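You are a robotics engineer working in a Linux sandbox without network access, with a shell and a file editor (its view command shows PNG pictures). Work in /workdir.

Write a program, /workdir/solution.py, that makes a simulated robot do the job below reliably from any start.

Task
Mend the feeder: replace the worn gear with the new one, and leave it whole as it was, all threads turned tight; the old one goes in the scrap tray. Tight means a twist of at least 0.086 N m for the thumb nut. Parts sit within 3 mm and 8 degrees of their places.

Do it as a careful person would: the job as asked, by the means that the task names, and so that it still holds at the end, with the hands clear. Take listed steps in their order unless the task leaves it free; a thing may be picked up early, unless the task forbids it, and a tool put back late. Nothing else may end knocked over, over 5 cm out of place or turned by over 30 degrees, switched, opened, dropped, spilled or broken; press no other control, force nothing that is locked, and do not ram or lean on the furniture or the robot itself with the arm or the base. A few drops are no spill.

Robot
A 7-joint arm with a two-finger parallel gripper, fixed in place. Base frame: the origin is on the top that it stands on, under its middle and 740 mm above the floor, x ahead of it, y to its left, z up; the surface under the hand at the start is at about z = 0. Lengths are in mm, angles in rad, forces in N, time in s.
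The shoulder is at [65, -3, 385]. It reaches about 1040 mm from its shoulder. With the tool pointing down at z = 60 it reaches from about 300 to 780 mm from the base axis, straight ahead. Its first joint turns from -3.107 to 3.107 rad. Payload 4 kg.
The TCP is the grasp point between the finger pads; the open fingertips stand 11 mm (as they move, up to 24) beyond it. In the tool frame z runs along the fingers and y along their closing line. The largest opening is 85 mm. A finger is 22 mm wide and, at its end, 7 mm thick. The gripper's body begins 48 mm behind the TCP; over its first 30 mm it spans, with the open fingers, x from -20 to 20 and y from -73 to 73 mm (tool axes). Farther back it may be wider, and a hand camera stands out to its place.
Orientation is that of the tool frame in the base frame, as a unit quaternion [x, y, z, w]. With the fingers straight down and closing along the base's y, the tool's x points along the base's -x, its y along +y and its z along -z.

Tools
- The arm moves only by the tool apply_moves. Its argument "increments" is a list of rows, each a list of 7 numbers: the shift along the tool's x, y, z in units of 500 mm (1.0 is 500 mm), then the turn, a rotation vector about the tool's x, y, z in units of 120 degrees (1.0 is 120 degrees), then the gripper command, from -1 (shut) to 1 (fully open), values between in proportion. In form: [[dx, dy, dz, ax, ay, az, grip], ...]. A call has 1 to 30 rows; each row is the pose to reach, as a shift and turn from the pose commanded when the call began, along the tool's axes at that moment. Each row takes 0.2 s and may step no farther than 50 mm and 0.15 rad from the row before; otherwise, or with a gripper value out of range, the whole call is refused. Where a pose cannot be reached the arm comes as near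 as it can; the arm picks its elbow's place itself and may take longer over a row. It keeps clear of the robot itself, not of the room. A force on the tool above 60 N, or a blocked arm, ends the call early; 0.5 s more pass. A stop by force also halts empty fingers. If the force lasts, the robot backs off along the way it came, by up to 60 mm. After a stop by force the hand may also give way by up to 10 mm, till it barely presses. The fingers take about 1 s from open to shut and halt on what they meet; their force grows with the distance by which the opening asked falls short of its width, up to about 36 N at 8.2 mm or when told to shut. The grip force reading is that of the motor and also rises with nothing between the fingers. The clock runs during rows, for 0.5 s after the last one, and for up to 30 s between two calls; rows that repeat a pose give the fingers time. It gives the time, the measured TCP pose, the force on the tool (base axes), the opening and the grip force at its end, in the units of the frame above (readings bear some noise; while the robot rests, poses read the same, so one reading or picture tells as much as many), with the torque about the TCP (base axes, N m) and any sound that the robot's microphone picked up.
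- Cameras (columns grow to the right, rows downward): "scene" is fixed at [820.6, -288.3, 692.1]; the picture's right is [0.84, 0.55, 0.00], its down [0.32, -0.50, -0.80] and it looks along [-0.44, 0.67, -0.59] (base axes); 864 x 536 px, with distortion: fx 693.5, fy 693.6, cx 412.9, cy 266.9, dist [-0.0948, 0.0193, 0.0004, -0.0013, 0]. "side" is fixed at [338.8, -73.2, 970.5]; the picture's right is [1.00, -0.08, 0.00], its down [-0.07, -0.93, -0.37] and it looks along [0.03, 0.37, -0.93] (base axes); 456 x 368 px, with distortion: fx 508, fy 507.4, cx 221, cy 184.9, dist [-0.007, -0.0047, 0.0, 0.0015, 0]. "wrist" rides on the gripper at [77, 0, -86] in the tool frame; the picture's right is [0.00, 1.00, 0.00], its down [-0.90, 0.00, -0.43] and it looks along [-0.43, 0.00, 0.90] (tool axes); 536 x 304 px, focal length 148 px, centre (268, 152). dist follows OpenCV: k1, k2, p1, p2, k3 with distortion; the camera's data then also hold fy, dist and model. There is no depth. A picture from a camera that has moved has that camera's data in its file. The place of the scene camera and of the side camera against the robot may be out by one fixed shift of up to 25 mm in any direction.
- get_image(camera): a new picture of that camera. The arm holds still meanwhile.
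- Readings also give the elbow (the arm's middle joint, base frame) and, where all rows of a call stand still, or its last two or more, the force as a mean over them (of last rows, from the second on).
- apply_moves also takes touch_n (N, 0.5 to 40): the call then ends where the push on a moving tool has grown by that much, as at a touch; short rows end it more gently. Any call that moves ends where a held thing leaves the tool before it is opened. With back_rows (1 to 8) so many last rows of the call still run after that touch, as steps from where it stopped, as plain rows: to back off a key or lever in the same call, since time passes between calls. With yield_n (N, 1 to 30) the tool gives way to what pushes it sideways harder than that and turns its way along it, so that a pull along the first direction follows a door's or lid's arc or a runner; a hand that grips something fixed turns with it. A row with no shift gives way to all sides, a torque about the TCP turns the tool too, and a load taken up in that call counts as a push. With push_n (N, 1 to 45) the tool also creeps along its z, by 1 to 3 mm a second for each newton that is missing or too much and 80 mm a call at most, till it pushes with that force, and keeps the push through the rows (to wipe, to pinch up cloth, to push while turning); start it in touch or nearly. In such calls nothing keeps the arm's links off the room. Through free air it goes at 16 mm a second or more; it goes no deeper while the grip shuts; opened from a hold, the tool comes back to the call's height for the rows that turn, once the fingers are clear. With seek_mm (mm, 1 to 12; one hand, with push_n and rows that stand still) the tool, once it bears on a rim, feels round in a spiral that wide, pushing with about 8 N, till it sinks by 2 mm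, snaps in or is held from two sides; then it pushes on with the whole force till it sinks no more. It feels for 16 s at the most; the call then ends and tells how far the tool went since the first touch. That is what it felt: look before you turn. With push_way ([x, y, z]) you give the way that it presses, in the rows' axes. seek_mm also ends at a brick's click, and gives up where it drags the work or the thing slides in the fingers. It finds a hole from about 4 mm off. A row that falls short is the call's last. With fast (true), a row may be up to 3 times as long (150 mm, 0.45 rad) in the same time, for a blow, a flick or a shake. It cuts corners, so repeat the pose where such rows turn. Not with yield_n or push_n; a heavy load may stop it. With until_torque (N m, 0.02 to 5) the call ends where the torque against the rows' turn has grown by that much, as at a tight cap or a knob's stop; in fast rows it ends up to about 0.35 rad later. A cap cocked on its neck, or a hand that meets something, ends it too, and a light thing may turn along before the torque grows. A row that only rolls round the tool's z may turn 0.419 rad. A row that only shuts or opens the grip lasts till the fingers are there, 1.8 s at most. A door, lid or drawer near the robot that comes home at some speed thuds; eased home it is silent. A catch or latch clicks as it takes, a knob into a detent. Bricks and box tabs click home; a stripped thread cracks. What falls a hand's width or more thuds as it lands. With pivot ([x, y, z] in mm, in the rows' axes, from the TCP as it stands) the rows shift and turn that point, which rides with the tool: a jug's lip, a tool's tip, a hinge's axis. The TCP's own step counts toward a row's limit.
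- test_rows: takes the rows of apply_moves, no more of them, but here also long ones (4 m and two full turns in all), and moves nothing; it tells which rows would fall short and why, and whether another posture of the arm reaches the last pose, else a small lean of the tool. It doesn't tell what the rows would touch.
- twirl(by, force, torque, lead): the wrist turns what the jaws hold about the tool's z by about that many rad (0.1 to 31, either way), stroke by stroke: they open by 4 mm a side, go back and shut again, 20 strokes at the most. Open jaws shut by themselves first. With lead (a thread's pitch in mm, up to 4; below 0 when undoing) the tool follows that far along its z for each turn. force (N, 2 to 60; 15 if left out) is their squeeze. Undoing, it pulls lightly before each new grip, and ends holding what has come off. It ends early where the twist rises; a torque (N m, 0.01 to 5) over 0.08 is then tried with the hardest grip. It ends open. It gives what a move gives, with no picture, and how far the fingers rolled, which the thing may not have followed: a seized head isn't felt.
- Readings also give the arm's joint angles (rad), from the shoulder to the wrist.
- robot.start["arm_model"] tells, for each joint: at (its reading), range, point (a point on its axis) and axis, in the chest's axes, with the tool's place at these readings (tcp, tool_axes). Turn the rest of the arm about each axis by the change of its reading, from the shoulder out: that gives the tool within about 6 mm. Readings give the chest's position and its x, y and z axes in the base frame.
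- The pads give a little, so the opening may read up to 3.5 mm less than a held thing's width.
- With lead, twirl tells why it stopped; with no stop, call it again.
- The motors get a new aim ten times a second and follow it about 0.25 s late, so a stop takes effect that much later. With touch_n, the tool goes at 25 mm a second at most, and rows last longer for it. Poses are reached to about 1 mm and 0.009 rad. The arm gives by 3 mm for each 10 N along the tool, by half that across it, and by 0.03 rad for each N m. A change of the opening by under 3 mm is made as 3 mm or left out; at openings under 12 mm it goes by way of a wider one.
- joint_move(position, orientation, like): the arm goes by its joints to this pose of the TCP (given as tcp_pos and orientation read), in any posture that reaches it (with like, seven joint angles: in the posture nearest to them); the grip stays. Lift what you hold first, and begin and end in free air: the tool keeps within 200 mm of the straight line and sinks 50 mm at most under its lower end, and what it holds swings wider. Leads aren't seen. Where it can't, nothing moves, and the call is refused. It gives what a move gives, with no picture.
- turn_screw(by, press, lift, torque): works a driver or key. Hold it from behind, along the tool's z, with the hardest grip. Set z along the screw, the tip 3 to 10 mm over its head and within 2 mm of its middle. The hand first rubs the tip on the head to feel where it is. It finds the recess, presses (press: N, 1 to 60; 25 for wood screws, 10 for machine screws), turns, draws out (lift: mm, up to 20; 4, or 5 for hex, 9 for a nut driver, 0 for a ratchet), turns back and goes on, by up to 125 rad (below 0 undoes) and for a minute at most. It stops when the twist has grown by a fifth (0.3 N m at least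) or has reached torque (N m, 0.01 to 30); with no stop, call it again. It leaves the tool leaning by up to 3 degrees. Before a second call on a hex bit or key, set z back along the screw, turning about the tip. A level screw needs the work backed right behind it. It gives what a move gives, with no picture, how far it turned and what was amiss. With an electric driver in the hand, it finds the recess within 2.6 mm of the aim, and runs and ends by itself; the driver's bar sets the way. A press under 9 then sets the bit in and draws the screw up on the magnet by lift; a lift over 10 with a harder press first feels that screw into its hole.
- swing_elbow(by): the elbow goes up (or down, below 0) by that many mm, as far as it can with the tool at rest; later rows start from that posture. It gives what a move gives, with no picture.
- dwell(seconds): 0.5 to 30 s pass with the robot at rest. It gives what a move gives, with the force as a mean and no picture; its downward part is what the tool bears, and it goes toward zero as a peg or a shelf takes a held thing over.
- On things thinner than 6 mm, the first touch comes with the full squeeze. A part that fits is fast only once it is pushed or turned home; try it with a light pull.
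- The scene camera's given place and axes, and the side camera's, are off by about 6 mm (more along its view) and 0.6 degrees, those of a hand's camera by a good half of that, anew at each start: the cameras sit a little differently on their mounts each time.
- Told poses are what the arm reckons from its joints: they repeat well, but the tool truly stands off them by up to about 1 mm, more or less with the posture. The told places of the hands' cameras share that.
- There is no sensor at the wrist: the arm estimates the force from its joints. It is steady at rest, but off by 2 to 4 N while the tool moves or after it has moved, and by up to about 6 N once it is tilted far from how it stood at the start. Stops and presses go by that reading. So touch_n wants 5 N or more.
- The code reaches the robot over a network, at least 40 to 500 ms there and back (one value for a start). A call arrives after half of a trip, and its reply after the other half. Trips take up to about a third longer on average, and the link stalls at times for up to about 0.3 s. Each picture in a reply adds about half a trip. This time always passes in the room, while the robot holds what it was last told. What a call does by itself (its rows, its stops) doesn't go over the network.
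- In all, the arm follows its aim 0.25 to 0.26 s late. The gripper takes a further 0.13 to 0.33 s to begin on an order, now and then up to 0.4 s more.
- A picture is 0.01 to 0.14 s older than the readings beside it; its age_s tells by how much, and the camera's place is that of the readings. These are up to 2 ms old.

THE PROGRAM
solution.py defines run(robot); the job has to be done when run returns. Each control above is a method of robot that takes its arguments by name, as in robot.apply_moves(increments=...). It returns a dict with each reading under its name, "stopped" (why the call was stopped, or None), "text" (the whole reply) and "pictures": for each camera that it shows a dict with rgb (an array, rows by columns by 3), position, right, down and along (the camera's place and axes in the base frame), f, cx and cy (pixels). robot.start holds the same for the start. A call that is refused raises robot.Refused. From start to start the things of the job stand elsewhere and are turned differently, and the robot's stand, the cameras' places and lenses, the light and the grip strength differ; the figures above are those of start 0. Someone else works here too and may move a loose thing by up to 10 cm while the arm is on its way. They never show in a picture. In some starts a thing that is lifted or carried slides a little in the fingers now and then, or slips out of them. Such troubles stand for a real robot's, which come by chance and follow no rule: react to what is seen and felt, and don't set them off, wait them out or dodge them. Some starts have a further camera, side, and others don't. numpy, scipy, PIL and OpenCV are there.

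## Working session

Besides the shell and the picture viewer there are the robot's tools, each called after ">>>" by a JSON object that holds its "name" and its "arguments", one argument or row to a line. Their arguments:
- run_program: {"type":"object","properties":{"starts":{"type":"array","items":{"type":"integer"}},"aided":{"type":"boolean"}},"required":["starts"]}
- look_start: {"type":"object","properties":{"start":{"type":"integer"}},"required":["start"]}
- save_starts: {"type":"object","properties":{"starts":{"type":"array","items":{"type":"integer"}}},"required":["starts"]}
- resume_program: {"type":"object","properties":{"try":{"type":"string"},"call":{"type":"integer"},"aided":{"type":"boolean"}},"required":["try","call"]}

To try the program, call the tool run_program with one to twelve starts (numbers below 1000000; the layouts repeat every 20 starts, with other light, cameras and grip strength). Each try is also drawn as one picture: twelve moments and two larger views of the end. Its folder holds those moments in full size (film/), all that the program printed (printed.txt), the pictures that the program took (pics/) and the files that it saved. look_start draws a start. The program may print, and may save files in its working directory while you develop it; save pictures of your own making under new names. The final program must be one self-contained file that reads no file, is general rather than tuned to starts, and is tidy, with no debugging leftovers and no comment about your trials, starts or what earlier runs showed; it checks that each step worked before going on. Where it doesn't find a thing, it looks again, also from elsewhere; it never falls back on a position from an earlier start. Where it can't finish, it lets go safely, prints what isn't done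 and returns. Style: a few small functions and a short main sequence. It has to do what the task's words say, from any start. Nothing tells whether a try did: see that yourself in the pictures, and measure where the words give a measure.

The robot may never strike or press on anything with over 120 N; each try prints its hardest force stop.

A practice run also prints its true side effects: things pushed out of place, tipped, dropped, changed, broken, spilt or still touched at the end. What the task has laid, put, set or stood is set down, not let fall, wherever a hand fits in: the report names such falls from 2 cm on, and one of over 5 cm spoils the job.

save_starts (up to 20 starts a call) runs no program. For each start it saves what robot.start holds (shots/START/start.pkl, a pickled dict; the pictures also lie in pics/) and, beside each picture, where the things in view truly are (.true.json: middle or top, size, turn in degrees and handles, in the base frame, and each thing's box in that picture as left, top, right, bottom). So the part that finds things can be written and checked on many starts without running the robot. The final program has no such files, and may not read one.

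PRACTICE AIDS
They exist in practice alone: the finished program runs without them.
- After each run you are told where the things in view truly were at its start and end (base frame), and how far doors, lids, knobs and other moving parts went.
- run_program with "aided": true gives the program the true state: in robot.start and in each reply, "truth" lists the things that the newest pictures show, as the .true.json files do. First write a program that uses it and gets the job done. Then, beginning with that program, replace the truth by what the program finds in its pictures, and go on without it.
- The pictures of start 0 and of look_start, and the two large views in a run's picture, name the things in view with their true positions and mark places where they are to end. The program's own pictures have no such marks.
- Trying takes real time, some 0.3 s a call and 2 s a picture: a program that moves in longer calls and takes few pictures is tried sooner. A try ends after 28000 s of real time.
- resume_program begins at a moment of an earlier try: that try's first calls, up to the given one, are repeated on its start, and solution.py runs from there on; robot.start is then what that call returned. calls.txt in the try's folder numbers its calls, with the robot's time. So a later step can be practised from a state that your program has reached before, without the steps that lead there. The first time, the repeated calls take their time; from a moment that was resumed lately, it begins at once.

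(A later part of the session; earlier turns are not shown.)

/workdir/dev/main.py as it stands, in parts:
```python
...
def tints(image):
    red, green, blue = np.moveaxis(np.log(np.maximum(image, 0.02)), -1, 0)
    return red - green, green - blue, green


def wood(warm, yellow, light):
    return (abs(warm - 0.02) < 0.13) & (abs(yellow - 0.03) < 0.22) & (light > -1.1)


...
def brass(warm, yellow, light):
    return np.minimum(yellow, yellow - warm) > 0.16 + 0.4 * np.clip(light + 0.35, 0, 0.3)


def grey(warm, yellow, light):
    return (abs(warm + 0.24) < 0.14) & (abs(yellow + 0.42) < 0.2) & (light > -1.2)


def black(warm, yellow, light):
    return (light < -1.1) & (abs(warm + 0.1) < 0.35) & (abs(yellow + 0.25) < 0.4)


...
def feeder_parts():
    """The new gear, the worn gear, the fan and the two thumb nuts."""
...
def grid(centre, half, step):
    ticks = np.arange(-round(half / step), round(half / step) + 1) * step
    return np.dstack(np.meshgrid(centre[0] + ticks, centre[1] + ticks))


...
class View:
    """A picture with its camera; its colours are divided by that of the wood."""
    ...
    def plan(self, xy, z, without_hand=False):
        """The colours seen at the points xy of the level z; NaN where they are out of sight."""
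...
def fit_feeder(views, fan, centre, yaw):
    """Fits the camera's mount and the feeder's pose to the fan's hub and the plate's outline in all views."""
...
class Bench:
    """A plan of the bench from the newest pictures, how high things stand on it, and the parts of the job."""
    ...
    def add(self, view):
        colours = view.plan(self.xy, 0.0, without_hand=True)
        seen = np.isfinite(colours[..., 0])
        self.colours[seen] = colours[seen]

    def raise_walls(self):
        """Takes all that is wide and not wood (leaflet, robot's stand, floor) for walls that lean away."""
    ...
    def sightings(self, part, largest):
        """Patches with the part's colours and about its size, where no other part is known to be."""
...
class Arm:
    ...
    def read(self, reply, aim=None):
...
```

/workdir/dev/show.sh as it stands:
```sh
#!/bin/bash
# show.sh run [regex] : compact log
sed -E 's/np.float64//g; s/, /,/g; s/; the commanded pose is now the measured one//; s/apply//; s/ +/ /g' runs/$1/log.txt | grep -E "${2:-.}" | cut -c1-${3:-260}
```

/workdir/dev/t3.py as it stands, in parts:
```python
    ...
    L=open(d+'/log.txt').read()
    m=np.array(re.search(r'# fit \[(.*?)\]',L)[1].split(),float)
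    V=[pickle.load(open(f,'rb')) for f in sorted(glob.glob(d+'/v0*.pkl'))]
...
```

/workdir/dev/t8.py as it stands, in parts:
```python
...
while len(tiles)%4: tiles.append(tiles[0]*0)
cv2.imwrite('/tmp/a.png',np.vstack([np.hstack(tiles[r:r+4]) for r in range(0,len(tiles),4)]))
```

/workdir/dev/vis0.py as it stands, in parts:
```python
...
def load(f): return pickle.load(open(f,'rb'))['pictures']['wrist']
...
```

>>> {"name": "run_program", "arguments": {
  "starts": [6,8,10,12,13,15,16,17,18,19],
  "aided": true
}}

```text
start 6: the program ran to its end; ended at 995 s after 310 calls; force stops 0; side effects: none; picture: runs/023_start6/film.png
truly, at the start (base frame, mm): new gear middle [493.0, -180.0, 8.0], turned 10.0 degrees; cooling fan middle [537.0, -113.0, 81.0], turned -45.0 degrees; thumb nut middle [559.0, -113.0, 98.0], turned -45.0 degrees; thumb nut middle [516.0, -113.0, 98.0], turned -45.0 degrees; scrap tray top [554.0, -272.0, 4.0], turned 27.0 degrees; leaflet middle [638.0, 117.0, 133.0], turned -40.0 degrees
truly, at the end (base frame, mm): new gear middle [537.0, -113.0, 59.0], turned -91.0 degrees; cooling fan middle [538.0, -113.0, 81.0], turned 44.0 degrees; thumb nut middle [559.0, -113.0, 98.0], turned -26.0 degrees; thumb nut middle [367.0, -84.0, 7.0], turned -140.0 degrees; worn gear middle [555.0, -272.0, 12.0], turned -45.0 degrees; scrap tray top [554.0, -272.0, 4.0], turned 27.0 degrees; scrap tray middle [554.0, -272.0, 13.0], turned 27.0 degrees; leaflet middle [638.0, 117.0, 133.0], turned -40.0 degrees
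Again: the fan is not in the fingers.
Again: the first nut has slid in the fingers.
Again: the second nut has moved.
Again: the way down is blocked.
Again: the way down is blocked.
Again: the second nut is not in the fingers.
Again: the fingers met something beside the second nut.
Again: the second nut is not in the fingers.
Again: the way down is blocked.
Stopped: too many mishaps with the second nut. Not done: mount the second nut

start 8: the program ran to its end; ended at 1158 s after 259 calls; force stops 0; side effects: none; picture: runs/023_start8/film.png
truly, at the start (base frame, mm): new gear middle [639.0, -305.0, 8.0], turned 89.0 degrees; cooling fan middle [573.0, -148.0, 81.0], turned -45.0 degrees; thumb nut middle [595.0, -148.0, 98.0], turned -45.0 degrees; thumb nut middle [551.0, -148.0, 98.0], turned -45.0 degrees; scrap tray top [735.0, -190.0, 4.0], turned 123.0 degrees
truly, at the end (base frame, mm): new gear middle [573.0, -148.0, 59.0], turned 0.0 degrees; cooling fan middle [573.0, -149.0, 80.0], turned -45.0 degrees; thumb nut middle [595.0, -148.0, 98.0], turned 148.0 degrees; thumb nut middle [551.0, -148.0, 98.0], turned 130.0 degrees; worn gear middle [734.0, -190.0, 12.0], turned -45.0 degrees; scrap tray top [735.0, -190.0, 4.0], turned 123.0 degrees; leaflet middle [583.0, 123.0, 133.0], turned -42.0 degrees; scrap tray middle [735.0, -190.0, 13.0], turned 123.0 degrees
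Again: the fan is not in the fingers.
Again: the fan has slid in the fingers.
Again: the fan has slid in the fingers.
The feeder is mended.

start 10: the program ran to its end; ended at 1073 s after 241 calls; force stops 0; side effects: none; picture: runs/023_start10/film.png
truly, at the start (base frame, mm): new gear middle [349.0, -128.0, 8.0], turned -37.0 degrees; cooling fan middle [431.0, -7.0, 81.0], turned -45.0 degrees; thumb nut middle [453.0, -7.0, 98.0], turned -45.0 degrees; thumb nut middle [409.0, -7.0, 98.0], turned -45.0 degrees; scrap tray top [640.0, -67.0, 4.0], turned -45.0 degrees; leaflet middle [482.0, 231.0, 133.0], turned -37.0 degrees; scrap tray middle [640.0, -67.0, 13.0], turned -45.0 degrees
truly, at the end (base frame, mm): new gear middle [431.0, -7.0, 59.0], turned -45.0 degrees; cooling fan middle [432.0, -7.0, 80.0], turned -45.0 degrees; thumb nut middle [453.0, -7.0, 98.0], turned -148.0 degrees; thumb nut middle [409.0, -7.0, 98.0], turned 110.0 degrees; worn gear middle [640.0, -67.0, 12.0], turned -15.0 degrees; scrap tray top [640.0, -67.0, 4.0], turned -45.0 degrees; leaflet middle [482.0, 231.0, 133.0], turned -37.0 degrees; scrap tray middle [640.0, -67.0, 13.0], turned -45.0 degrees
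Again: the fan has slid in the fingers.
Again: the fan is not in the fingers.
The feeder is mended.

start 12: the program ran to its end; ended at 1049 s after 199 calls; force stops 0; side effects: none; picture: runs/023_start12/film.png
truly, at the start (base frame, mm): new gear middle [573.0, -263.0, 8.0], turned -4.0 degrees; cooling fan middle [502.0, -78.0, 81.0], turned -45.0 degrees; thumb nut middle [524.0, -78.0, 98.0], turned -45.0 degrees; thumb nut middle [480.0, -78.0, 98.0], turned -45.0 degrees; scrap tray top [711.0, -138.0, 4.0], turned -45.0 degrees; leaflet middle [570.0, 151.0, 133.0], turned -29.0 degrees
truly, at the end (base frame, mm): new gear middle [502.0, -78.0, 59.0], turned -80.0 degrees; cooling fan middle [503.0, -77.0, 80.0], turned -45.0 degrees; thumb nut middle [524.0, -78.0, 98.0], turned 121.0 degrees; thumb nut middle [480.0, -78.0, 98.0], turned 95.0 degrees; worn gear middle [713.0, -138.0, 12.0], turned 0.0 degrees; scrap tray top [711.0, -138.0, 4.0], turned -45.0 degrees; leaflet middle [570.0, 151.0, 133.0], turned -29.0 degrees; scrap tray middle [711.0, -138.0, 13.0], turned -45.0 degrees
The feeder is mended.

start 13: the program ran to its end; ended at 740 s after 255 calls; force stops 0; side effects: none; picture: runs/023_start13/film.png
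truly, at the start (base frame, mm): new gear middle [406.0, 344.0, 8.0], turned 89.0 degrees; cooling fan middle [410.0, 200.0, 81.0], turned 0.0 degrees; thumb nut middle [426.0, 215.0, 98.0], turned 0.0 degrees; thumb nut middle [395.0, 184.0, 98.0], turned 0.0 degrees; scrap tray top [538.0, 296.0, 4.0], turned -12.0 degrees
truly, at the end (base frame, mm): new gear middle [579.0, -6.0, 6.0], turned -49.0 degrees; cooling fan middle [375.0, 79.0, 11.0], turned -90.0 degrees; thumb nut middle [473.0, 92.0, 7.0], turned 98.0 degrees; thumb nut middle [592.0, 11.0, 7.0], turned 76.0 degrees; worn gear middle [538.0, 295.0, 12.0], turned 0.0 degrees; scrap tray top [538.0, 296.0, 4.0], turned -12.0 degrees; scrap tray middle [538.0, 296.0, 13.0], turned -12.0 degrees
Again: the second nut is not in the fingers.
Again: the new gear has slid in the fingers.
Again: the new gear is not in the fingers.
Again: the new gear has slid in the fingers.
Again: the new gear is not in the fingers.
Again: the new gear is not in the fingers.
Stopped: the new gear was not found. Not done: mount the new gear, mount the fan, mount the first nut, mount the second nut

start 15: the program ran to its end; ended at 1009 s after 188 calls; force stops 0; side effects: none; picture: runs/023_start15/film.png
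truly, at the start (base frame, mm): new gear middle [492.0, 353.0, 8.0], turned 31.0 degrees; cooling fan middle [460.0, 250.0, 81.0], turned 0.0 degrees; thumb nut middle [476.0, 265.0, 98.0], turned 0.0 degrees; thumb nut middle [445.0, 234.0, 98.0], turned 0.0 degrees; worn gear middle [460.0, 250.0, 59.0], turned 0.0 degrees; scrap tray top [650.0, 355.0, 4.0], turned 0.0 degrees; leaflet middle [342.0, 511.0, 133.0], turned -4.0 degrees
truly, at the end (base frame, mm): new gear middle [460.0, 250.0, 59.0], turned 46.0 degrees; cooling fan middle [461.0, 250.0, 80.0], turned 0.0 degrees; thumb nut middle [476.0, 265.0, 98.0], turned -164.0 degrees; thumb nut middle [445.0, 234.0, 98.0], turned 163.0 degrees; worn gear middle [651.0, 355.0, 12.0], turned -15.0 degrees; scrap tray top [651.0, 355.0, 4.0], turned 0.0 degrees; leaflet middle [342.0, 511.0, 133.0], turned -4.0 degrees; scrap tray middle [651.0, 355.0, 13.0], turned 0.0 degrees
The feeder is mended.

start 16: the program ran to its end; ended at 1165 s after 235 calls; force stops 0; side effects: none; picture: runs/023_start16/film.png
truly, at the start (base frame, mm): new gear middle [666.0, -166.0, 8.0], turned -27.0 degrees; cooling fan middle [573.0, -148.0, 81.0], turned -45.0 degrees; thumb nut middle [595.0, -148.0, 98.0], turned -45.0 degrees; thumb nut middle [551.0, -148.0, 98.0], turned -45.0 degrees; worn gear middle [573.0, -148.0, 59.0], turned -45.0 degrees; scrap tray top [551.0, -282.0, 4.0], turned 35.0 degrees; leaflet middle [648.0, 53.0, 133.0], turned -51.0 degrees; scrap tray middle [551.0, -282.0, 13.0], turned 35.0 degrees
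truly, at the end (base frame, mm): new gear middle [573.0, -149.0, 59.0], turned 1.0 degrees; cooling fan middle [574.0, -148.0, 80.0], turned -45.0 degrees; thumb nut middle [595.0, -148.0, 98.0], turned 151.0 degrees; thumb nut middle [551.0, -148.0, 98.0], turned 132.0 degrees; worn gear middle [551.0, -283.0, 12.0], turned -30.0 degrees; scrap tray top [551.0, -282.0, 4.0], turned 35.0 degrees; leaflet middle [648.0, 53.0, 133.0], turned -51.0 degrees; scrap tray middle [551.0, -282.0, 13.0], turned 35.0 degrees
Again: the new gear has moved.
The feeder is mended.

start 17: the program ran to its end; ended at 1004 s after 188 calls; force stops 0; side effects: none; picture: runs/023_start17/film.png
truly, at the start (base frame, mm): new gear middle [450.0, 170.0, 8.0], turned 135.0 degrees; cooling fan middle [360.0, 200.0, 81.0], turned 0.0 degrees; thumb nut middle [376.0, 215.0, 98.0], turned 0.0 degrees; thumb nut middle [345.0, 184.0, 98.0], turned 0.0 degrees; scrap tray top [550.0, 305.0, 4.0], turned 0.0 degrees
truly, at the end (base frame, mm): new gear middle [360.0, 200.0, 59.0], turned 149.0 degrees; cooling fan middle [360.0, 200.0, 80.0], turned 0.0 degrees; thumb nut middle [376.0, 215.0, 98.0], turned -133.0 degrees; thumb nut middle [345.0, 184.0, 98.0], turned 37.0 degrees; worn gear middle [551.0, 305.0, 12.0], turned 75.0 degrees; scrap tray top [550.0, 305.0, 4.0], turned 0.0 degrees; leaflet middle [244.0, 395.0, 133.0], turned 10.0 degrees; scrap tray middle [550.0, 305.0, 13.0], turned 0.0 degrees
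The feeder is mended.

start 18: the program ran to its end; ended at 1079 s after 189 calls; force stops 0; side effects: none; picture: runs/023_start18/film.png
truly, at the start (base frame, mm): new gear middle [291.0, 343.0, 8.0], turned -121.0 degrees; cooling fan middle [460.0, 300.0, 81.0], turned 0.0 degrees; thumb nut middle [476.0, 315.0, 98.0], turned 0.0 degrees; thumb nut middle [445.0, 284.0, 98.0], turned 0.0 degrees; scrap tray top [441.0, 194.0, 4.0], turned 174.0 degrees; scrap tray middle [441.0, 194.0, 13.0], turned 174.0 degrees; leaflet middle [360.0, 503.0, 133.0], turned -1.0 degrees
truly, at the end (base frame, mm): new gear middle [460.0, 300.0, 59.0], turned -122.0 degrees; cooling fan middle [460.0, 300.0, 80.0], turned -1.0 degrees; thumb nut middle [476.0, 315.0, 98.0], turned -105.0 degrees; thumb nut middle [445.0, 284.0, 98.0], turned 177.0 degrees; worn gear middle [441.0, 195.0, 12.0], turned 0.0 degrees; scrap tray top [441.0, 194.0, 4.0], turned 174.0 degrees; scrap tray middle [441.0, 194.0, 13.0], turned 174.0 degrees; leaflet middle [360.0, 503.0, 133.0], turned -1.0 degrees
The feeder is mended.

start 19: the program ran to its end; ended at 855 s after 302 calls; force stops 0; side effects: none; picture: runs/023_start19/film.png
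truly, at the start (base frame, mm): new gear middle [382.0, 281.0, 8.0], turned 146.0 degrees; cooling fan middle [510.0, 300.0, 81.0], turned 0.0 degrees; thumb nut middle [526.0, 315.0, 98.0], turned 0.0 degrees; thumb nut middle [495.0, 284.0, 98.0], turned 0.0 degrees; worn gear middle [510.0, 300.0, 59.0], turned 0.0 degrees; scrap tray top [650.0, 382.0, 4.0], turned 4.0 degrees; scrap tray middle [650.0, 382.0, 13.0], turned 4.0 degrees; leaflet middle [323.0, 544.0, 133.0], turned -7.0 degrees
truly, at the end (base frame, mm): new gear middle [510.0, 300.0, 59.0], turned 46.0 degrees; cooling fan middle [511.0, 300.0, 81.0], turned 0.0 degrees; thumb nut middle [424.0, 98.0, 7.0], turned 133.0 degrees; thumb nut middle [574.0, 192.0, 7.0], turned 102.0 degrees; worn gear middle [650.0, 382.0, 12.0], turned 0.0 degrees; scrap tray top [650.0, 382.0, 4.0], turned 4.0 degrees; scrap tray middle [650.0, 382.0, 13.0], turned 4.0 degrees; leaflet middle [323.0, 544.0, 133.0], turned -7.0 degrees
Again: the new gear is not in the fingers.
Again: the fan has slid in the fingers.
Again: the first nut has moved.
Again: the first nut is not in the fingers.
Again: the first nut is not in the fingers.
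Again: the fingers met something beside the first nut.
Again: the first nut is not in the fingers.
Again: the first nut is not in the fingers.
Again: the fingers met something beside the first nut.
Stopped: too many mishaps with the first nut. Not done: mount the first nut, mount the second nut
```

```bash
cd /workdir && python3 dev/sum.py runs/023_*; dev/show.sh 023_start6 . 230 | grep -B12 -A14 -m1 'AGAIN the second nut has moved'
```

```text
10: (0.1) |new.41(0.4)(-0.5)=14.5>-1.1 c0.9 |fan.34(-0.5)(1.9) <<fan has slid >> |fan[686,401,477]q0.30 |fan.36(0.2) SLIP <<fan is not >> |fan[693,413,481]q0.30 |fan.36(0.2)(0.3)=0.5>0.5 c0.8 |fir.49(-0.2)(-0.2)=0.1>0.1 T38 c1.0 |sec.49(0.4)(0.4)=0.2>0.2 T38 c1.0
12: (0.4) |new.42(-0.4)(-0.2)=-0.8>-0.8 c0.9 |fan.38(0.5)(0.5)=0.6>0.6 c0.9 |fir.47(-0.4)(-0.4)=-0.2>-0.2 T38 c1.0 |sec.48(-0.9)(-0.9)=-0.7>-0.7 T38 c1.0
13:  SLIP <<second nut is not >> |sec[121,114,113]q0.40(-3.6) |sec[99,99,88]q0.29(1.3) |new.34(0.6)(-0.8) <<new gear has slid >> SLIP <<new gear is not >> |new[68,40,68]q0.37 |new.31(0.9)(-0.1) <<new gear has slid >> |new[79,53,79]q0.43 |new.47(1.0) SLIP <<new gear is not >> c0.0 |new[72,93,72]q0.42(-1.6) SLIP <<new gear is not >>
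15: (-0.2) |new.41(-0.9)(-0.9)=0.7>-0.6 c0.9 |fan.37(-0.5)(-0.3)=3.3>3.0 c0.9 |fir.48(-0.2)(-0.3)=-0.4>-0.4 T37 c1.0 |sec.48(-0.8)(-0.8)=-0.7>-0.8 T38 c1.0
16: (-0.4) |new.44 <<new gear has moved>> |new[44,16,44]q0.32(-0.1) |new[82,56,82]q0.45 |new.47(0.2)(0.2)=15.1>-0.5 c0.9 |fan.37(-0.1)(-0.1)=0.1>0.0 c0.9 |fir.49(-0.3)(-0.3)=-0.5>-0.5 T37 c1.0 |sec.48(-0.6)(-0.7)=-0.5>-0.5 T37 c1.0
17: (0.3) |new.43(0.5)(-0.2)=0.0>0.0 c0.7 |fan.35(-0.8)(-0.8)=-0.1>-0.1 c0.9 |fir.48(-0.1)(-0.1)=-0.5>-0.5 T38 c1.0 |sec.48(-0.7)(-0.7)=-0.1>0.0 T38 c1.0
18: (1.0) |new.38(0.5)(0.6)=-0.1>-0.2 c0.7 |fan.38(0.6)(0.6)=19.7>0.0 c0.9 |fir.47(0.7)(0.7)=-0.1>-0.1 T37 c1.0 |sec.48(-0.2)(-0.1)=-0.4>-0.4 T37 c1.0
19: (-0.1) |new.42(0.1) SLIP <<new gear is not >> |new[79,54,79]q0.43 |new.32(0.0)(-0.1)=-0.3>-0.3 c0.8 |fan.36(-0.7)(1.0) <<fan has slid >> |fan[751,368,359]q0.32 |fan.36(0.2)(0.1)=-0.1>-0.1 c0.9 |fir.47 <<first nut has moved>> |fir[38,45,44]q0.17 <<first nut is not >> c0.0 |fir[38,47,44]q0.17 <<first nut is not >> c0.0 |fir[37,46,44]q0.17 <<fingers met something beside the first nut>> c0.0 |fir[38,50,44]q0.18 <<first nut is not >> c0.0 |fir[30,44,35]q0.16 <<first nut is not >> c0.0 |fir[40,48,46]q0.18 <<fingers met something beside the first nut>>
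6: (0.3) SLIP <<fan is not >> |fan[805,395,409]q0.34 |new.35(0.6)(0.7)=-0.2>-0.3 c0.8 |fan.39(0.5)(0.5)=0.5>0.4 c0.9 |fir.48(0.3)(-1.5) <<first nut has slid >> |fir[121,111,91]q0.35 |fir.48(-0.5)(-0.4)=0.0>0.0 T37 c1.0 |sec.48 <<second nut has moved>> |sec[26,34,33]q0.12 <<way down is blocked>> c0.3 |sec[26,35,34]q0.13 <<way down is blocked>> c0.2 |sec[23,33,30]q0.12 <<second nut is not >> c0.2 |sec[33,40,38]q0.14 <<fingers met something beside the second nut>> c0.2 |sec[27,39,33]q0.14 <<second nut is not >> c0.2 |sec[21,29,29]q0.11 <<way down is blocked>>
8: (0.3) SLIP <<fan is not >> |fan[699,387,398]q0.30 |new.47(-0.1)(-0.8)=1.2>0.7 c0.9 |fan.33(0.0)(3.7) <<fan has slid >> |fan[682,374,391]q0.30 |fan.34(-0.3)(1.3) <<fan has slid >> |fan[698,392,377]q0.30 |fan.34(-0.1)(-0.0)=0.3>0.4 c0.9 |fir.49(0.5)(0.4)=-0.3>-0.3 T37 c1.0 |sec.49(-0.6)(-0.6)=-0.8>-0.8 T37 c1.0
196 4 let_go<mount t833 p[559.6,-113.6,150.7] y-125.1 tl[-0.6 -0.4] F[0.0,-0.5,-1.3] Tz-0.24 w29.6/0 j3 0.6 j7 -1.5 
197 17 unwind<mount t837 p[559.1,-114.3,150.4] y-11.6 tl[-0. -0.1] F[0.5,-0.1,-0.1] Tz-0.1 w29.6/0 j3 0.0 j7 0.1 
198 3 travel<look_down<look_closely t838 p[461.3,-97.0,149.9] y-11.7 tl[ 0.2 -0.1] F[0.9,1.6,0.3] Tz-0.1 w29.6/0 j3 0.0 j7 0.1 
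199 v043 look_down<look_closely<on_seat ('new',537,-113,59,-91,0) ('cool',538,-113,81,45,0) ('thum',559,-113,98,-26,0) ('thum',429,-50,7,-136,0) ('worn',555,-272,12,-45,0) ('scra',554,-272,13,27,0)
 # covers first nut 1.0
200 4 travel<look_down<look_closely t840 p[353.7,-33.6,110.3] y-11.6 tl[ 0.1 -0.1] F[1.7,-0.5,0.1] Tz-0.05 w29.6/0 j3 0.0 j7 -0.0 
201 v044 look_down<look_closely<inspect ('new',537,-113,59,-91,0) ('cool',538,-113,81,45,0) ('thum',559,-113,98,-26,0) ('thum',429,-50,7,-136,0) ('scra',554,-272,13,27,0)
 # pose second nut [135] 0.483 [429.5 -49.96 0. ] 0.0 0.0
202 11 travel<pick_up<mount t843 p[429.6,-50.0,79.6] y59.8 tl[-0.2 -0.1] F[0.2,0.2,1.5] Tz-0.09 w32.9/0 j3 -0.2 j7 0.7 
203 1 travel<pick_up<mount t844 p[430.5,-49.8,57.2] y59.9 tl[0.1 0.1] F[-0.4,-0.8,2.0] Tz0.04 w32.9/0 j3 -0.2 j7 0.7 
204 v045 pick_up<mount ('new',537,-113,59,-91,0) ('cool',538,-113,81,45,0) ('thum',559,-113,98,-26,0) ('thum',367,-84,7,-140,0) ('worn',555,-272,12,-45,0) ('scra',554,-272,13,27,0)
 # close second nut [435.22 -52.55] 0.03
 # AGAIN the second nut has moved
205 1 let_go<settle t845 p[429.8,-49.6,57.4] y59.9 tl[0.1 0.1] F[-0.4,-0.8,1.6] Tz-0.04 w38.9/0 j3 -0.2 j7 0.7 
206 1 let_go<settle t846 p[429.1,-49.4,62.4] y59.9 tl[0.1 0.1] F[-0.4,-0.4,0.9] Tz-0.08 w38.9/0 j3 -0.2 j7 0.7 
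207 1 settle t846 p[429.5,-49.8,80.5] y59.9 tl[0.2 0.1] F[-0.5,0.4,-0.7] Tz0.05 w38.9/0 j3 -0.2 j7 0.7 
208 10 unwind<settle t849 p[429.6,-49.4,79.9] y-6.8 tl[-0. -0.1] F[0.1,0.0,1.2] Tz-0.07 w38.9/0 j3 0.0 j7 0.0 
209 1 travel<look_down<look_closely t850 p[429.1,-49.5,110.6] y-6.7 tl[-0. -0.1] F[-0.3,-0.1,-1.0] Tz-0.15 w38.9/0 j3 0.0 j7 0.0 
210 2 travel<look_down<look_closely t851 p[353.3,-41.1,110.4] y-6.8 tl[ 0.1 -0.1] F[1.6,0.2,0.7] Tz-0.03 w38.9/0 j3 0.0 j7 0.0 
211 v046 look_down<look_closely<inspect ('new',537,-113,59,-91,0) ('cool',538,-113,81,45,0) ('thum',559,-113,98,-26,0) ('thum',367,-84,7,-140,0) ('scra',554,-272,13,27,0)
212 2 travel<look_down<look_closely t852 p[410.2,-71.1,109.1] y-6.7 tl[-0.3 0. ] F[-0.2,0.3,0.5] Tz-0.13 w38.9/0 j3 -0.0 j7 0.1 
213 v047 look_down<look_closely<inspect ('new',537,-113,59,-91,0) ('cool',538,-113,81,45,0) ('thum',559,-113,98,-26,0) ('thum',367,-84,7,-140,0) ('scra',554,-272,13,27,0)
214 1 travel<look_down<look_closely t853 p[399.7,-92.7,110.2] y-6.7 tl[ 0. -0.] F[0.4,1.4,0.4] Tz0.01 w38.9/0 j3 -0.0 j7 0.1 
215 v048 look_down<look_closely<inspect ('new',537,-113,59,-91,0) ('cool',538,-113,81,45,0) ('thum',559,-113,98,-26,0) ('thum',367,-84,7,-140,0) ('scra',554,-272,13,27,0)
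216 1 travel<look_down<look_closely t854 p[416.4,-111.3,110.2] y-6.7 tl[-0.1 0. ] F[-0.3,0.3,0.8] Tz-0.07 w38.9/0 j3 -0.0 j7 0.1 
217 v049 look_down<look_closely<inspect ('new',537,-113,59,-91,0) ('cool',538,-113,81,45,0) ('thum',559,-113,98,-26,0) ('thum',367,-84,7,-140,0) ('scra',554,-272,13,27,0)
218 1 travel<side_views<inspect t855 p[416.0,-110.9,149.8] y-6.7 tl[-0. -0.1] F[0.8,-0.4,0.0] Tz-0.03 w38.9/0 j3 -0.0 j7 0.2 
```

```bash
cd /workdir && cat > dev/t12.py <<'EOF'
import sys, pickle, glob, numpy as np
sys.path.insert(0,'dev'); from main import *
np.set_printoptions(precision=1, suppress=True)
for d in sys.argv[1:]:
    out=[]
    for f in sorted(glob.glob(d+'/v0*.pkl')):
        x=pickle.load(open(f,'rb')); s=x['state']
        if s['finger_force']<15 or s['grip_width']<5: continue
        T=min([t for t in x['truth'] if 'centre' in t],key=lambda t:np.linalg.norm(np.array(s['tcp_pos'])-[0,0,22]-t['centre']))
        o=Rot.from_quat(s['orientation']).inv().apply(np.array(T['centre'])-s['tcp_pos'])
        out.append(f"{'|'+T['name'][:3] if 'grasp' in x['who'] else ('|nut' if T['name'][0]=='t' and 'put_by' in x['who'] and 'remove' in x['who'] else '')} {o[0]:.1f},{o[2]:.1f},{T['tilt']}")
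    print(d[-2:],''.join(out))
EOF
python3 dev/t12.py runs/023_start{6,8,10,13,19}; for s in 6 8 10 13 19; do echo == $s; dev/show.sh 023_start$s '^ ?[0-9]+ ' 250 | grep -B2 'left the tool' | sed -E 's/ tl\[.*Tz[-0-9.]+//; s/ j3.*j7 [-0-9.]+//; s/STOP stopped in//; s/: the held.*//' | cut -c1-110; done
```

```text
t6 |nut -0.8,21.5,1|nut -0.5,23.2,0|coo -0.5,20.3,0 -0.5,20.4,0 0.6,24.4,0|new 0.3,22.9,0 0.2,23.3,0|coo 0.4,21.0,0 0.2,21.4,0|thu -0.5,22.1,0 -0.5,19.8,0 -0.1,19.9,0|thu -0.8,22.8,0 -1.3,23.0,0
t8 |nut 0.7,20.5,0|nut -0.1,22.1,1|coo 0.5,20.6,0 0.4,23.9,0|new -0.9,23.3,0 0.6,23.3,0|coo -0.2,20.5,0 0.1,26.5,1 -0.7,26.0,1|coo -0.4,20.8,0 -1.4,23.7,1 -1.1,24.0,1|coo 0.3,20.8,0 -0.3,20.9,0|thu 1.1,22.9,0 1.4,22.2,1|thu -0.9,22.4,0 -0.9,22.7,0
10 |nut -0.6,22.9,0|nut -0.1,21.8,1|coo -0.8,20.5,0 -0.1,20.5,0 -0.7,24.5,0|new 0.4,23.5,0 0.0,23.1,0|coo -1.6,20.6,0 -1.4,24.7,1 -1.5,24.0,1|coo -0.4,20.7,0|coo 0.1,20.6,0 -0.4,20.6,0|thu -0.1,22.7,0 -0.4,22.3,0|thu -0.4,22.9,0 -0.3,22.5,0
13 |nut 0.3,20.4,0|thu -0.6,22.2,0 -0.6,22.2,0|coo 0.4,19.9,0 1.3,20.1,0 0.2,24.6,0|new 0.1,23.1,0 0.9,23.3,0 0.4,21.7,0|new 0.1,23.2,0 0.4,24.0,0 1.2,22.7,0|new 0.2,23.8,0|new 0.0,20.4,90
19 |nut -0.6,23.7,1|nut -0.1,23.2,1|coo -0.5,19.9,0 -0.4,25.6,1 -0.3,24.4,0 -0.7,25.0,0|new -0.5,23.5,0|new 0.1,23.2,0 -0.2,24.1,0|coo -1.9,20.3,0 -1.0,22.8,1 -0.4,27.9,3|coo -0.2,20.3,0 0.2,20.4,1
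== 6
 71 3 travel<put_by<remove t495 p[396.2,-113.6,79.4] y-44.9 w40.0/36 
 72 v015 put_by<remove ('new',493,-180,8,10,0) ('cool',396,-113,59,-45,0) ('thum',429,-175,7,119,0) ('thum',42
 73 7 travel<set_down<put_by t498 p[396.1,-112.9,50.4] y-89.7 w29.2/0  row 7
== 8
 68 v014 offset_in_hand<grasp<take_off ('new',639,-305,8,89,0) ('cool',573,-148,81,-45,0) ('thum',510,-257,7,1
 69 9 take_off<remove t507 p[572.3,-147.0,150.4] y-44.9 w39.9/39 
 70 5 travel<put_by<remove t509 p[458.2,-198.2,149.8] y-44.8 w22.1/2 {'heard': 'thud'}  row 5
== 10
152 v033 offset_in_hand<grasp<pick_up ('new',431,-7,59,-45,0) ('cool',437,-211,11,-76,0) ('thum',408,-130,7,11
153 3 pick_up<mount t617 p[437.4,-210.7,61.7] y-75.2 w40.0/40 
154 4 travel<fit_on<mount t618 p[436.5,-211.4,136.4] y-75.3 w0.0/9  row 4
== 13
 53 24 unwind<take_off<remove t469 p[394.8,184.4,151.0] y80.3 w17.1/35 
 54 8 unwind<take_off<remove t471 p[394.6,184.1,149.9] y25.1 w17.1/34 
 55 5 travel<put_by<remove t472 p[375.9,92.6,150.3] y25.2 w0.0/26 {'heard': 'thud'}  row 5
--
144 3 travel<put_by<settle t598 p[292.6,244.8,79.7] y-0.2 w11.7/35 
145 v032 put_by<settle ('new',293,245,58,179,0) ('cool',375,79,11,-90,0) ('thum',473,92,7,98,0) ('thum',584,-8
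146 22 travel<set_down<put_by t601 p[292.4,245.1,64.3] y77.8 w0.0/28  row 12
--
199 dwell0 check_load<pick_up<mount t672 p[551.5,124.0,61.2] y75.0 w12.3/35 {'seconds': 1.0} 
200 4 travel<fit_on<mount t674 p[551.2,124.1,148.9] y75.0 w12.3/34 
201 11 travel<fit_on<mount t676 p[455.8,174.2,149.8] y24.8 w0.0/28 {'heard': 'thud'}  row 8
--
226 4 pick_up<settle t705 p[466.5,116.8,55.7] y-100.0 w11.7/35 
227 7 travel<put_by<settle t707 p[466.8,117.1,220.5] y-100.0 w11.7/35 
228 10 travel<put_by<settle t710 p[572.2,-103.1,220.6] y-100.0 w0.0/29 {'heard': 'thud'}  row 10
== 19
105 v021 offset_in_hand<grasp<pick_up ('new',382,281,8,146,0) ('cool',633,233,11,60,0) ('thum',448,192,7,148,0
106 4 pick_up<mount t559 p[382.0,281.6,61.8] y89.8 w12.0/36 
107 4 travel<fit_on<mount t560 p[381.7,281.8,131.3] y89.8 w0.0/29  row 4
```

```bash
cd /workdir && dev/show.sh 023_start13 . 150 | sed -n '/^228 /,$p' | grep -E '#| v0' | cut -c1-110; dev/show.sh 023_start13 'spot|^ # fit \[' 150 | head -20;  dev/show.sh 023_start19 'pose first' 150 | head -4; dev/show.sh 023_start6 'pose second' 150 | head -3
cat > dev/map.py <<'EOF'
import sys, pickle, glob, re, cv2, numpy as np
sys.path.insert(0,'dev'); from main import *
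def load(d, upto=999):
    L=open(d+'/log.txt').read()
    f=np.array(re.search(r'# fit \[(.*?)\]',L,re.S)[1].split(),float)
    D=[pickle.load(open(p,'rb')) for p in sorted(glob.glob(d+'/v0*.pkl')+glob.glob(d+'/v1*.pkl'))]
    parts=feeder_parts()
    mv=[View(x['pic']) for x in D if x['who'].startswith('measure')]
    mount,c,yaw,_=fit_feeder(mv,parts[2],f[6:8],f[8])
    b=Bench(c,yaw,parts); n=0
    for x in D[:upto]:
        if re.match('survey|look_down|put_by',x['who']):
            b.add(View(x['pic'],mount))
            if x['who'].startswith('survey'):
                n+=1
                if n%3==0: b.raise_walls()
    return b,D,mount
if __name__=='__main__':
    tiles=[]
    for a in sys.argv[1:]:
        d,n=a.split(':'); b,D,m=load('runs/'+d,int(n))
        im=np.clip(np.nan_to_num(b.colours)*[170,140,95],0,255).astype(np.uint8)[...,::-1].copy()
        im[b.walls]=im[b.walls]//2+np.uint8([0,60,0])
        im=cv2.resize(im,None,fx=2,fy=2,interpolation=cv2.INTER_NEAREST)
        for p,c in zip(b.parts[:4],((0,255,255),(0,0,0),(255,0,255),(255,255,255))):
            for s in b.sightings(p,4): cv2.circle(im,tuple(((s-b.xy[0,0])/1.5).astype(int).tolist()),9+2*b.parts.index(p),c,1)
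        tiles.append(im[::-1])
    cv2.imwrite('/tmp/a.png',np.hstack(tiles))
EOF
python3 dev/map.py 023_start13:999 023_start19:999
```

```text
 # AGAIN the new gear is not in the fingers
235 v053 look_down<look_closely<inspect ('new',579,-6,6,-49,90) ('cool',375,79,11,-90,0) ('thum',473,92,7,98,0
237 v054 look_down<look_closely<inspect ('new',579,-6,6,-49,90) ('cool',375,79,11,-90,0) ('thum',473,92,7,98,0
240 v055 survey<looks_round<locate ('new',579,-6,6,-49,90) ('cool',375,79,11,-90,0) ('thum',473,92,7,98,0) ('t
242 v056 survey<looks_round<locate ('new',579,-6,6,-49,90) ('cool',375,79,11,-90,0) ('thum',473,92,7,98,0) ('t
244 v057 survey<looks_round<locate ('new',579,-6,6,-49,90) ('cool',375,79,11,-90,0) ('thum',473,92,7,98,0) ('t
246 v058 look_down<looks_round<locate ('new',579,-6,6,-49,90) ('cool',375,79,11,-90,0) ('thum',473,92,7,98,0) 
248 v059 look_down<looks_round<locate ('new',579,-6,6,-49,90) ('cool',375,79,11,-90,0) ('thum',473,92,7,98,0) 
250 v060 look_down<looks_round<locate ('new',579,-6,6,-49,90) ('cool',375,79,11,-90,0) ('thum',473,92,7,98,0) 
252 v061 look_down<looks_round<locate ('new',579,-6,6,-49,90) ('cool',375,79,11,-90,0) ('thum',473,92,7,98,0) 
 # fit [ 0.57 0.46 0.07 0.01 0. 0. 409.7 199.66 3.14 60.43 42.28] 0.588 [27,29,28,33,30,35] [ 0.11 -0.06 -0.33 0.3 0.16 -0.14 0.01 0.26 -0.39 0.2 0.03
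 # spot False [472.7 91.66] 125.032
 # spot False [373.7 79.66] 125.284
 # spot True [583.7 -7.34] 270.416
 # spot False [373.7 79.66] 125.284
 # spot False [292.7 244.66] 125.355
 # spot False [550.7 124.66] 159.706
 # spot True [ 571.7 -103.34] 418.588
 # pose first nut [133] 0.471 [447.48 192.31 0. ] 0.0 0.0
 # pose first nut [38,45,44] 0.166 [497.18 262.17 4. ] 1.571 1.396
 # pose first nut [38,47,44] 0.172 [486.18 262.17 4. ] 1.571 1.396
 # pose first nut [37,46,44] 0.168 [497.18 261.67 4. ] 1.571 1.222
 # pose second nut [135] 0.483 [429.5 -49.96 0. ] 0.0 0.0
 # pose second nut [26,34,33] 0.12 [ 502.29 -130.29 4. ] 1.571 1.047
 # pose second nut [26,35,34] 0.127 [ 498.9 -128.25 4. ] 1.571 1.047
```

View /tmp/a.png

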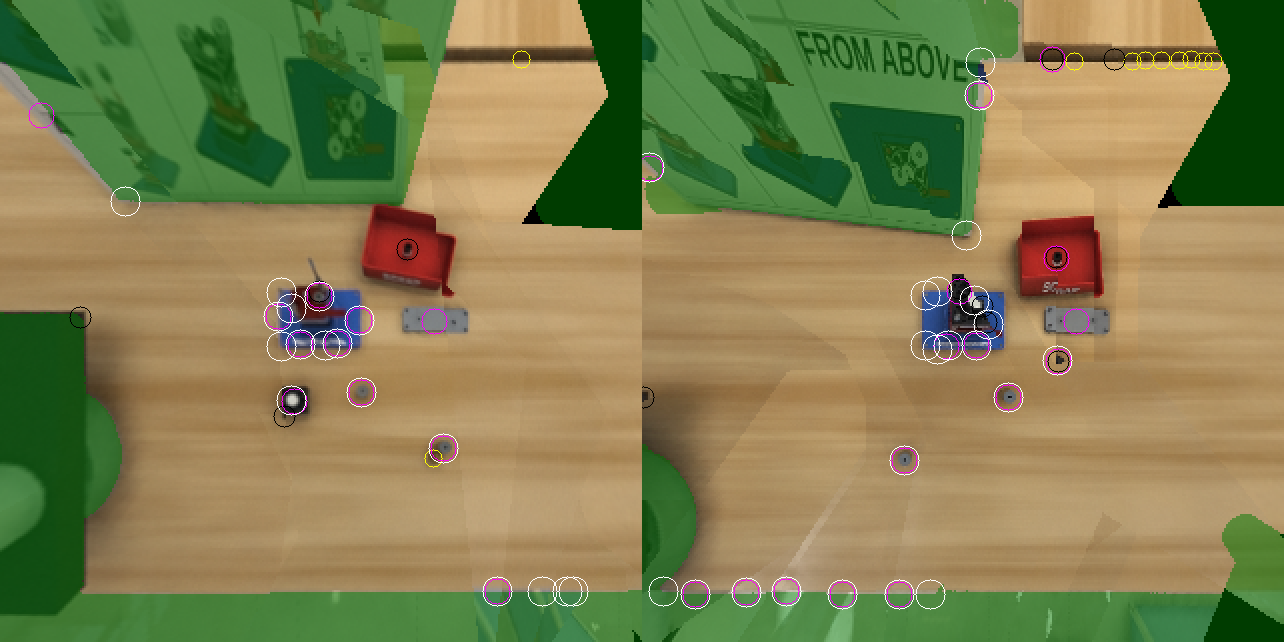

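```bash
cd /workdir && cat > dev/t13.py <<'EOF'
import sys; sys.path.insert(0,'dev')
from map import *
rows=[]
for a in sys.argv[1:]:
    d,ks=a.split(':'); b,D,m=load('runs/'+d,0)
    S=[i for i,x in enumerate(D) if x['who'].startswith('side_views') and not D[i-1]['who'].startswith('side_views')]
    for k in ks.split(','):
        i=S[int(k)]; V=[View(x['pic'],m) for x in D[i-1:i+2]]
        T=min([t for t in D[i]['truth'] if 'centre' in t],key=lambda t:np.linalg.norm(np.array(D[i]['state']['tcp_pos'][:2])-t['centre'][:2]))
        print(d,i,T['name'],T['centre'],T['tilt'],[x['state']['tcp_pos'][2] for x in D[i-1:i+2]])
        r=[]
        for v in V:
            h=T['size'][0]*.6+16; xy=grid(T['centre'],h,h/100); c=v.plan(xy,0); t=tints(c)
            im=np.clip(c*np.array([170,140,95]),0,255).astype(np.uint8)[...,::-1].copy()
            mk=np.zeros_like(im); mk[wood(*t)]=(0,80,120); mk[grey(*t)]=(255,100,100); mk[brass(*t)]=(0,255,255); mk[black(*t)]=(255,255,255)
            r+=[im,mk]
        rows.append(np.hstack(r))
cv2.imwrite('/tmp/a.png',np.vstack(rows))
EOF
python3 dev/t13.py 023_start13:0,1,4 023_start6:1
```

```text
023_start13 14 thumb nut [384.0, 131.0, 7.0] 0 [110.6, 149.6, 150.1]
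023_start13 20 thumb nut [584.0, -8.0, 7.0] 0 [110.2, 54.8, 54.9]
023_start13 49 new gear [467.0, 117.0, 6.0] 90 [110.0, 70.9, 70.9]
023_start6 36 thumb nut [412.0, -119.0, 7.0] 0 [110.3, 54.8, 54.6]
```

View /tmp/a.png

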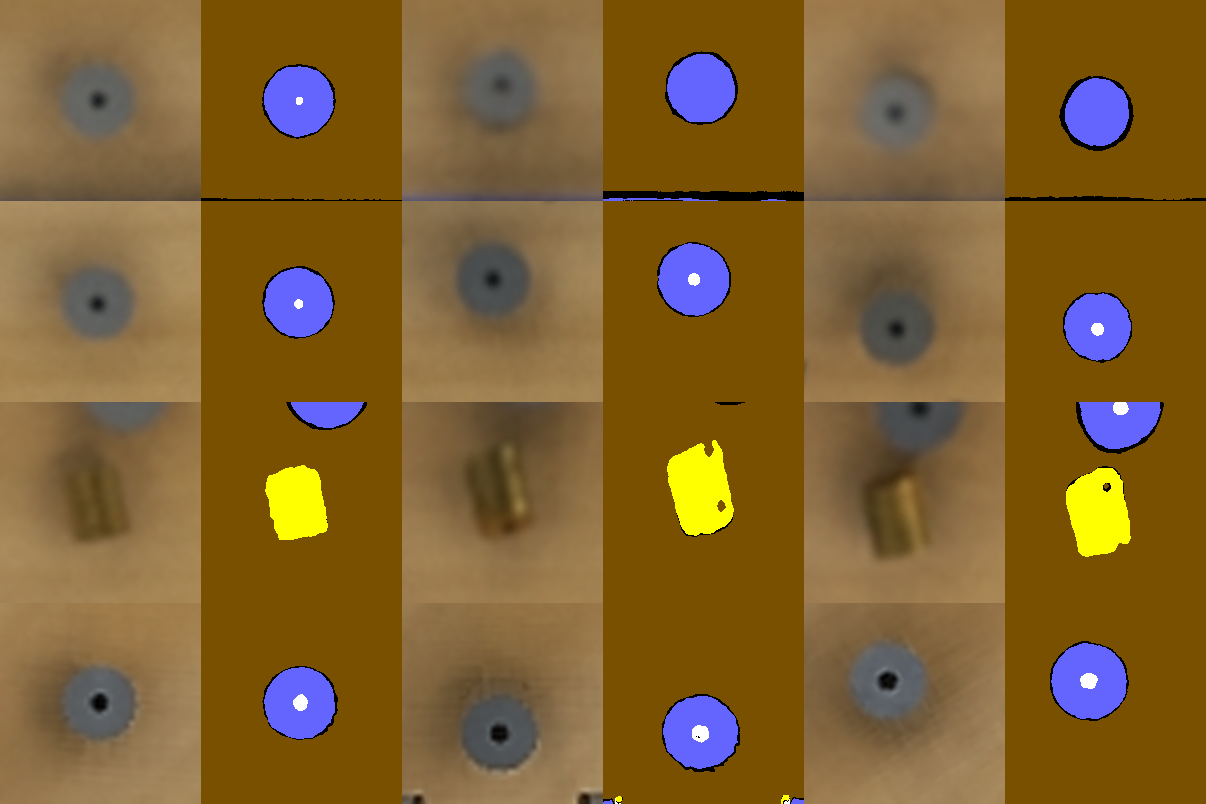

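```bash
cd /workdir && dev/show.sh 023_start13 . 170 | grep -B9 -m1 'in_hand second' | cut -c1-150; python3 - <<'EOF'
import sys; sys.path.insert(0,'dev')
from map import *
b,D,m=load('runs/023_start13',0)
t=[]
for x in D:
    if x['who'].startswith('offset') :
        t.append(cv2.resize(x['pic']['rgb'][125:185,238:298,::-1],(210,210),interpolation=cv2.INTER_CUBIC))
while len(t)%5: t.append(t[0]*0)
cv2.imwrite('/tmp/a.png',np.vstack([np.hstack(t[r:r+5]) for r in range(0,len(t),5)]))
EOF
dev/show.sh 023_start13 'in_hand new' 100
```

```text
 68 v016 side_views<inspect<locate ('new',406,344,8,89,0) ('cool',410,200,81,0,0) ('thum',473,92,7,98,0) ('thum',384,131,7,-173,0) ('scra',538,296,13,
 # pose second nut [121,114,113] 0.397 [383.16 131.63 0. ] 0.0 0.0
 69 19 travel<pick_up<settle t492 p[382.4,131.8,149.6] y75.0 tl[-0.1 -0.1] F[-0.7,0.2,0.4] Tz-0.05 w32.7/0 j3 -0.3 j7 0.5 
 70 4 travel<pick_up<settle t494 p[383.2,131.4,57.0] y74.9 tl[-0.1 -0.1] F[0.2,-0.7,0.9] Tz0.16 w32.7/0 j3 -0.1 j7 0.4 
 71 v017 pick_up<settle ('new',406,344,8,89,0) ('cool',410,200,81,0,0) ('thum',473,92,7,98,0) ('thum',384,131,7,-173,0) ('scra',538,296,13,-12,0)
 # close second nut [383.71 131.86] 0.495
 72 7 grasp<pick_up<settle t496 p[384.1,131.6,29.3] y74.9 tl[-0.1 -0.1] F[-0.3,2.3,0.8] Tz0.15 w32.7/0 j3 -0.1 j7 0.4 {'touch_n': 8.0} 
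 73 1 take<grasp<pick_up t497 p[384.1,131.6,29.2] y74.9 tl[-0.1 -0.1] F[-0.2,2.3,0.8] Tz0.15 w18.0/35 j3 -0.1 j7 0.4 
 74 v018 offset_in_hand<grasp<pick_up ('new',406,344,8,89,0) ('cool',410,200,81,0,0) ('thum',473,92,7,98,0) ('thum',384,131,7,-173,0) ('scra',538,296,
 # in_hand second nut [-3.62 -1.92] 0.145
 # in_hand new gear [ 0.63 -0.14] 0.75
 # in_hand new gear [-0.85 -0.05] 0.388
 # in_hand new gear [ 0.95 -0.18] 0.719
 # in_hand new gear [-0.1 -0.55] 0.442
 # in_hand new gear [ 1.01 -0.02] 0.773
 # in_hand new gear [-1.61 0.09] 0.33
```

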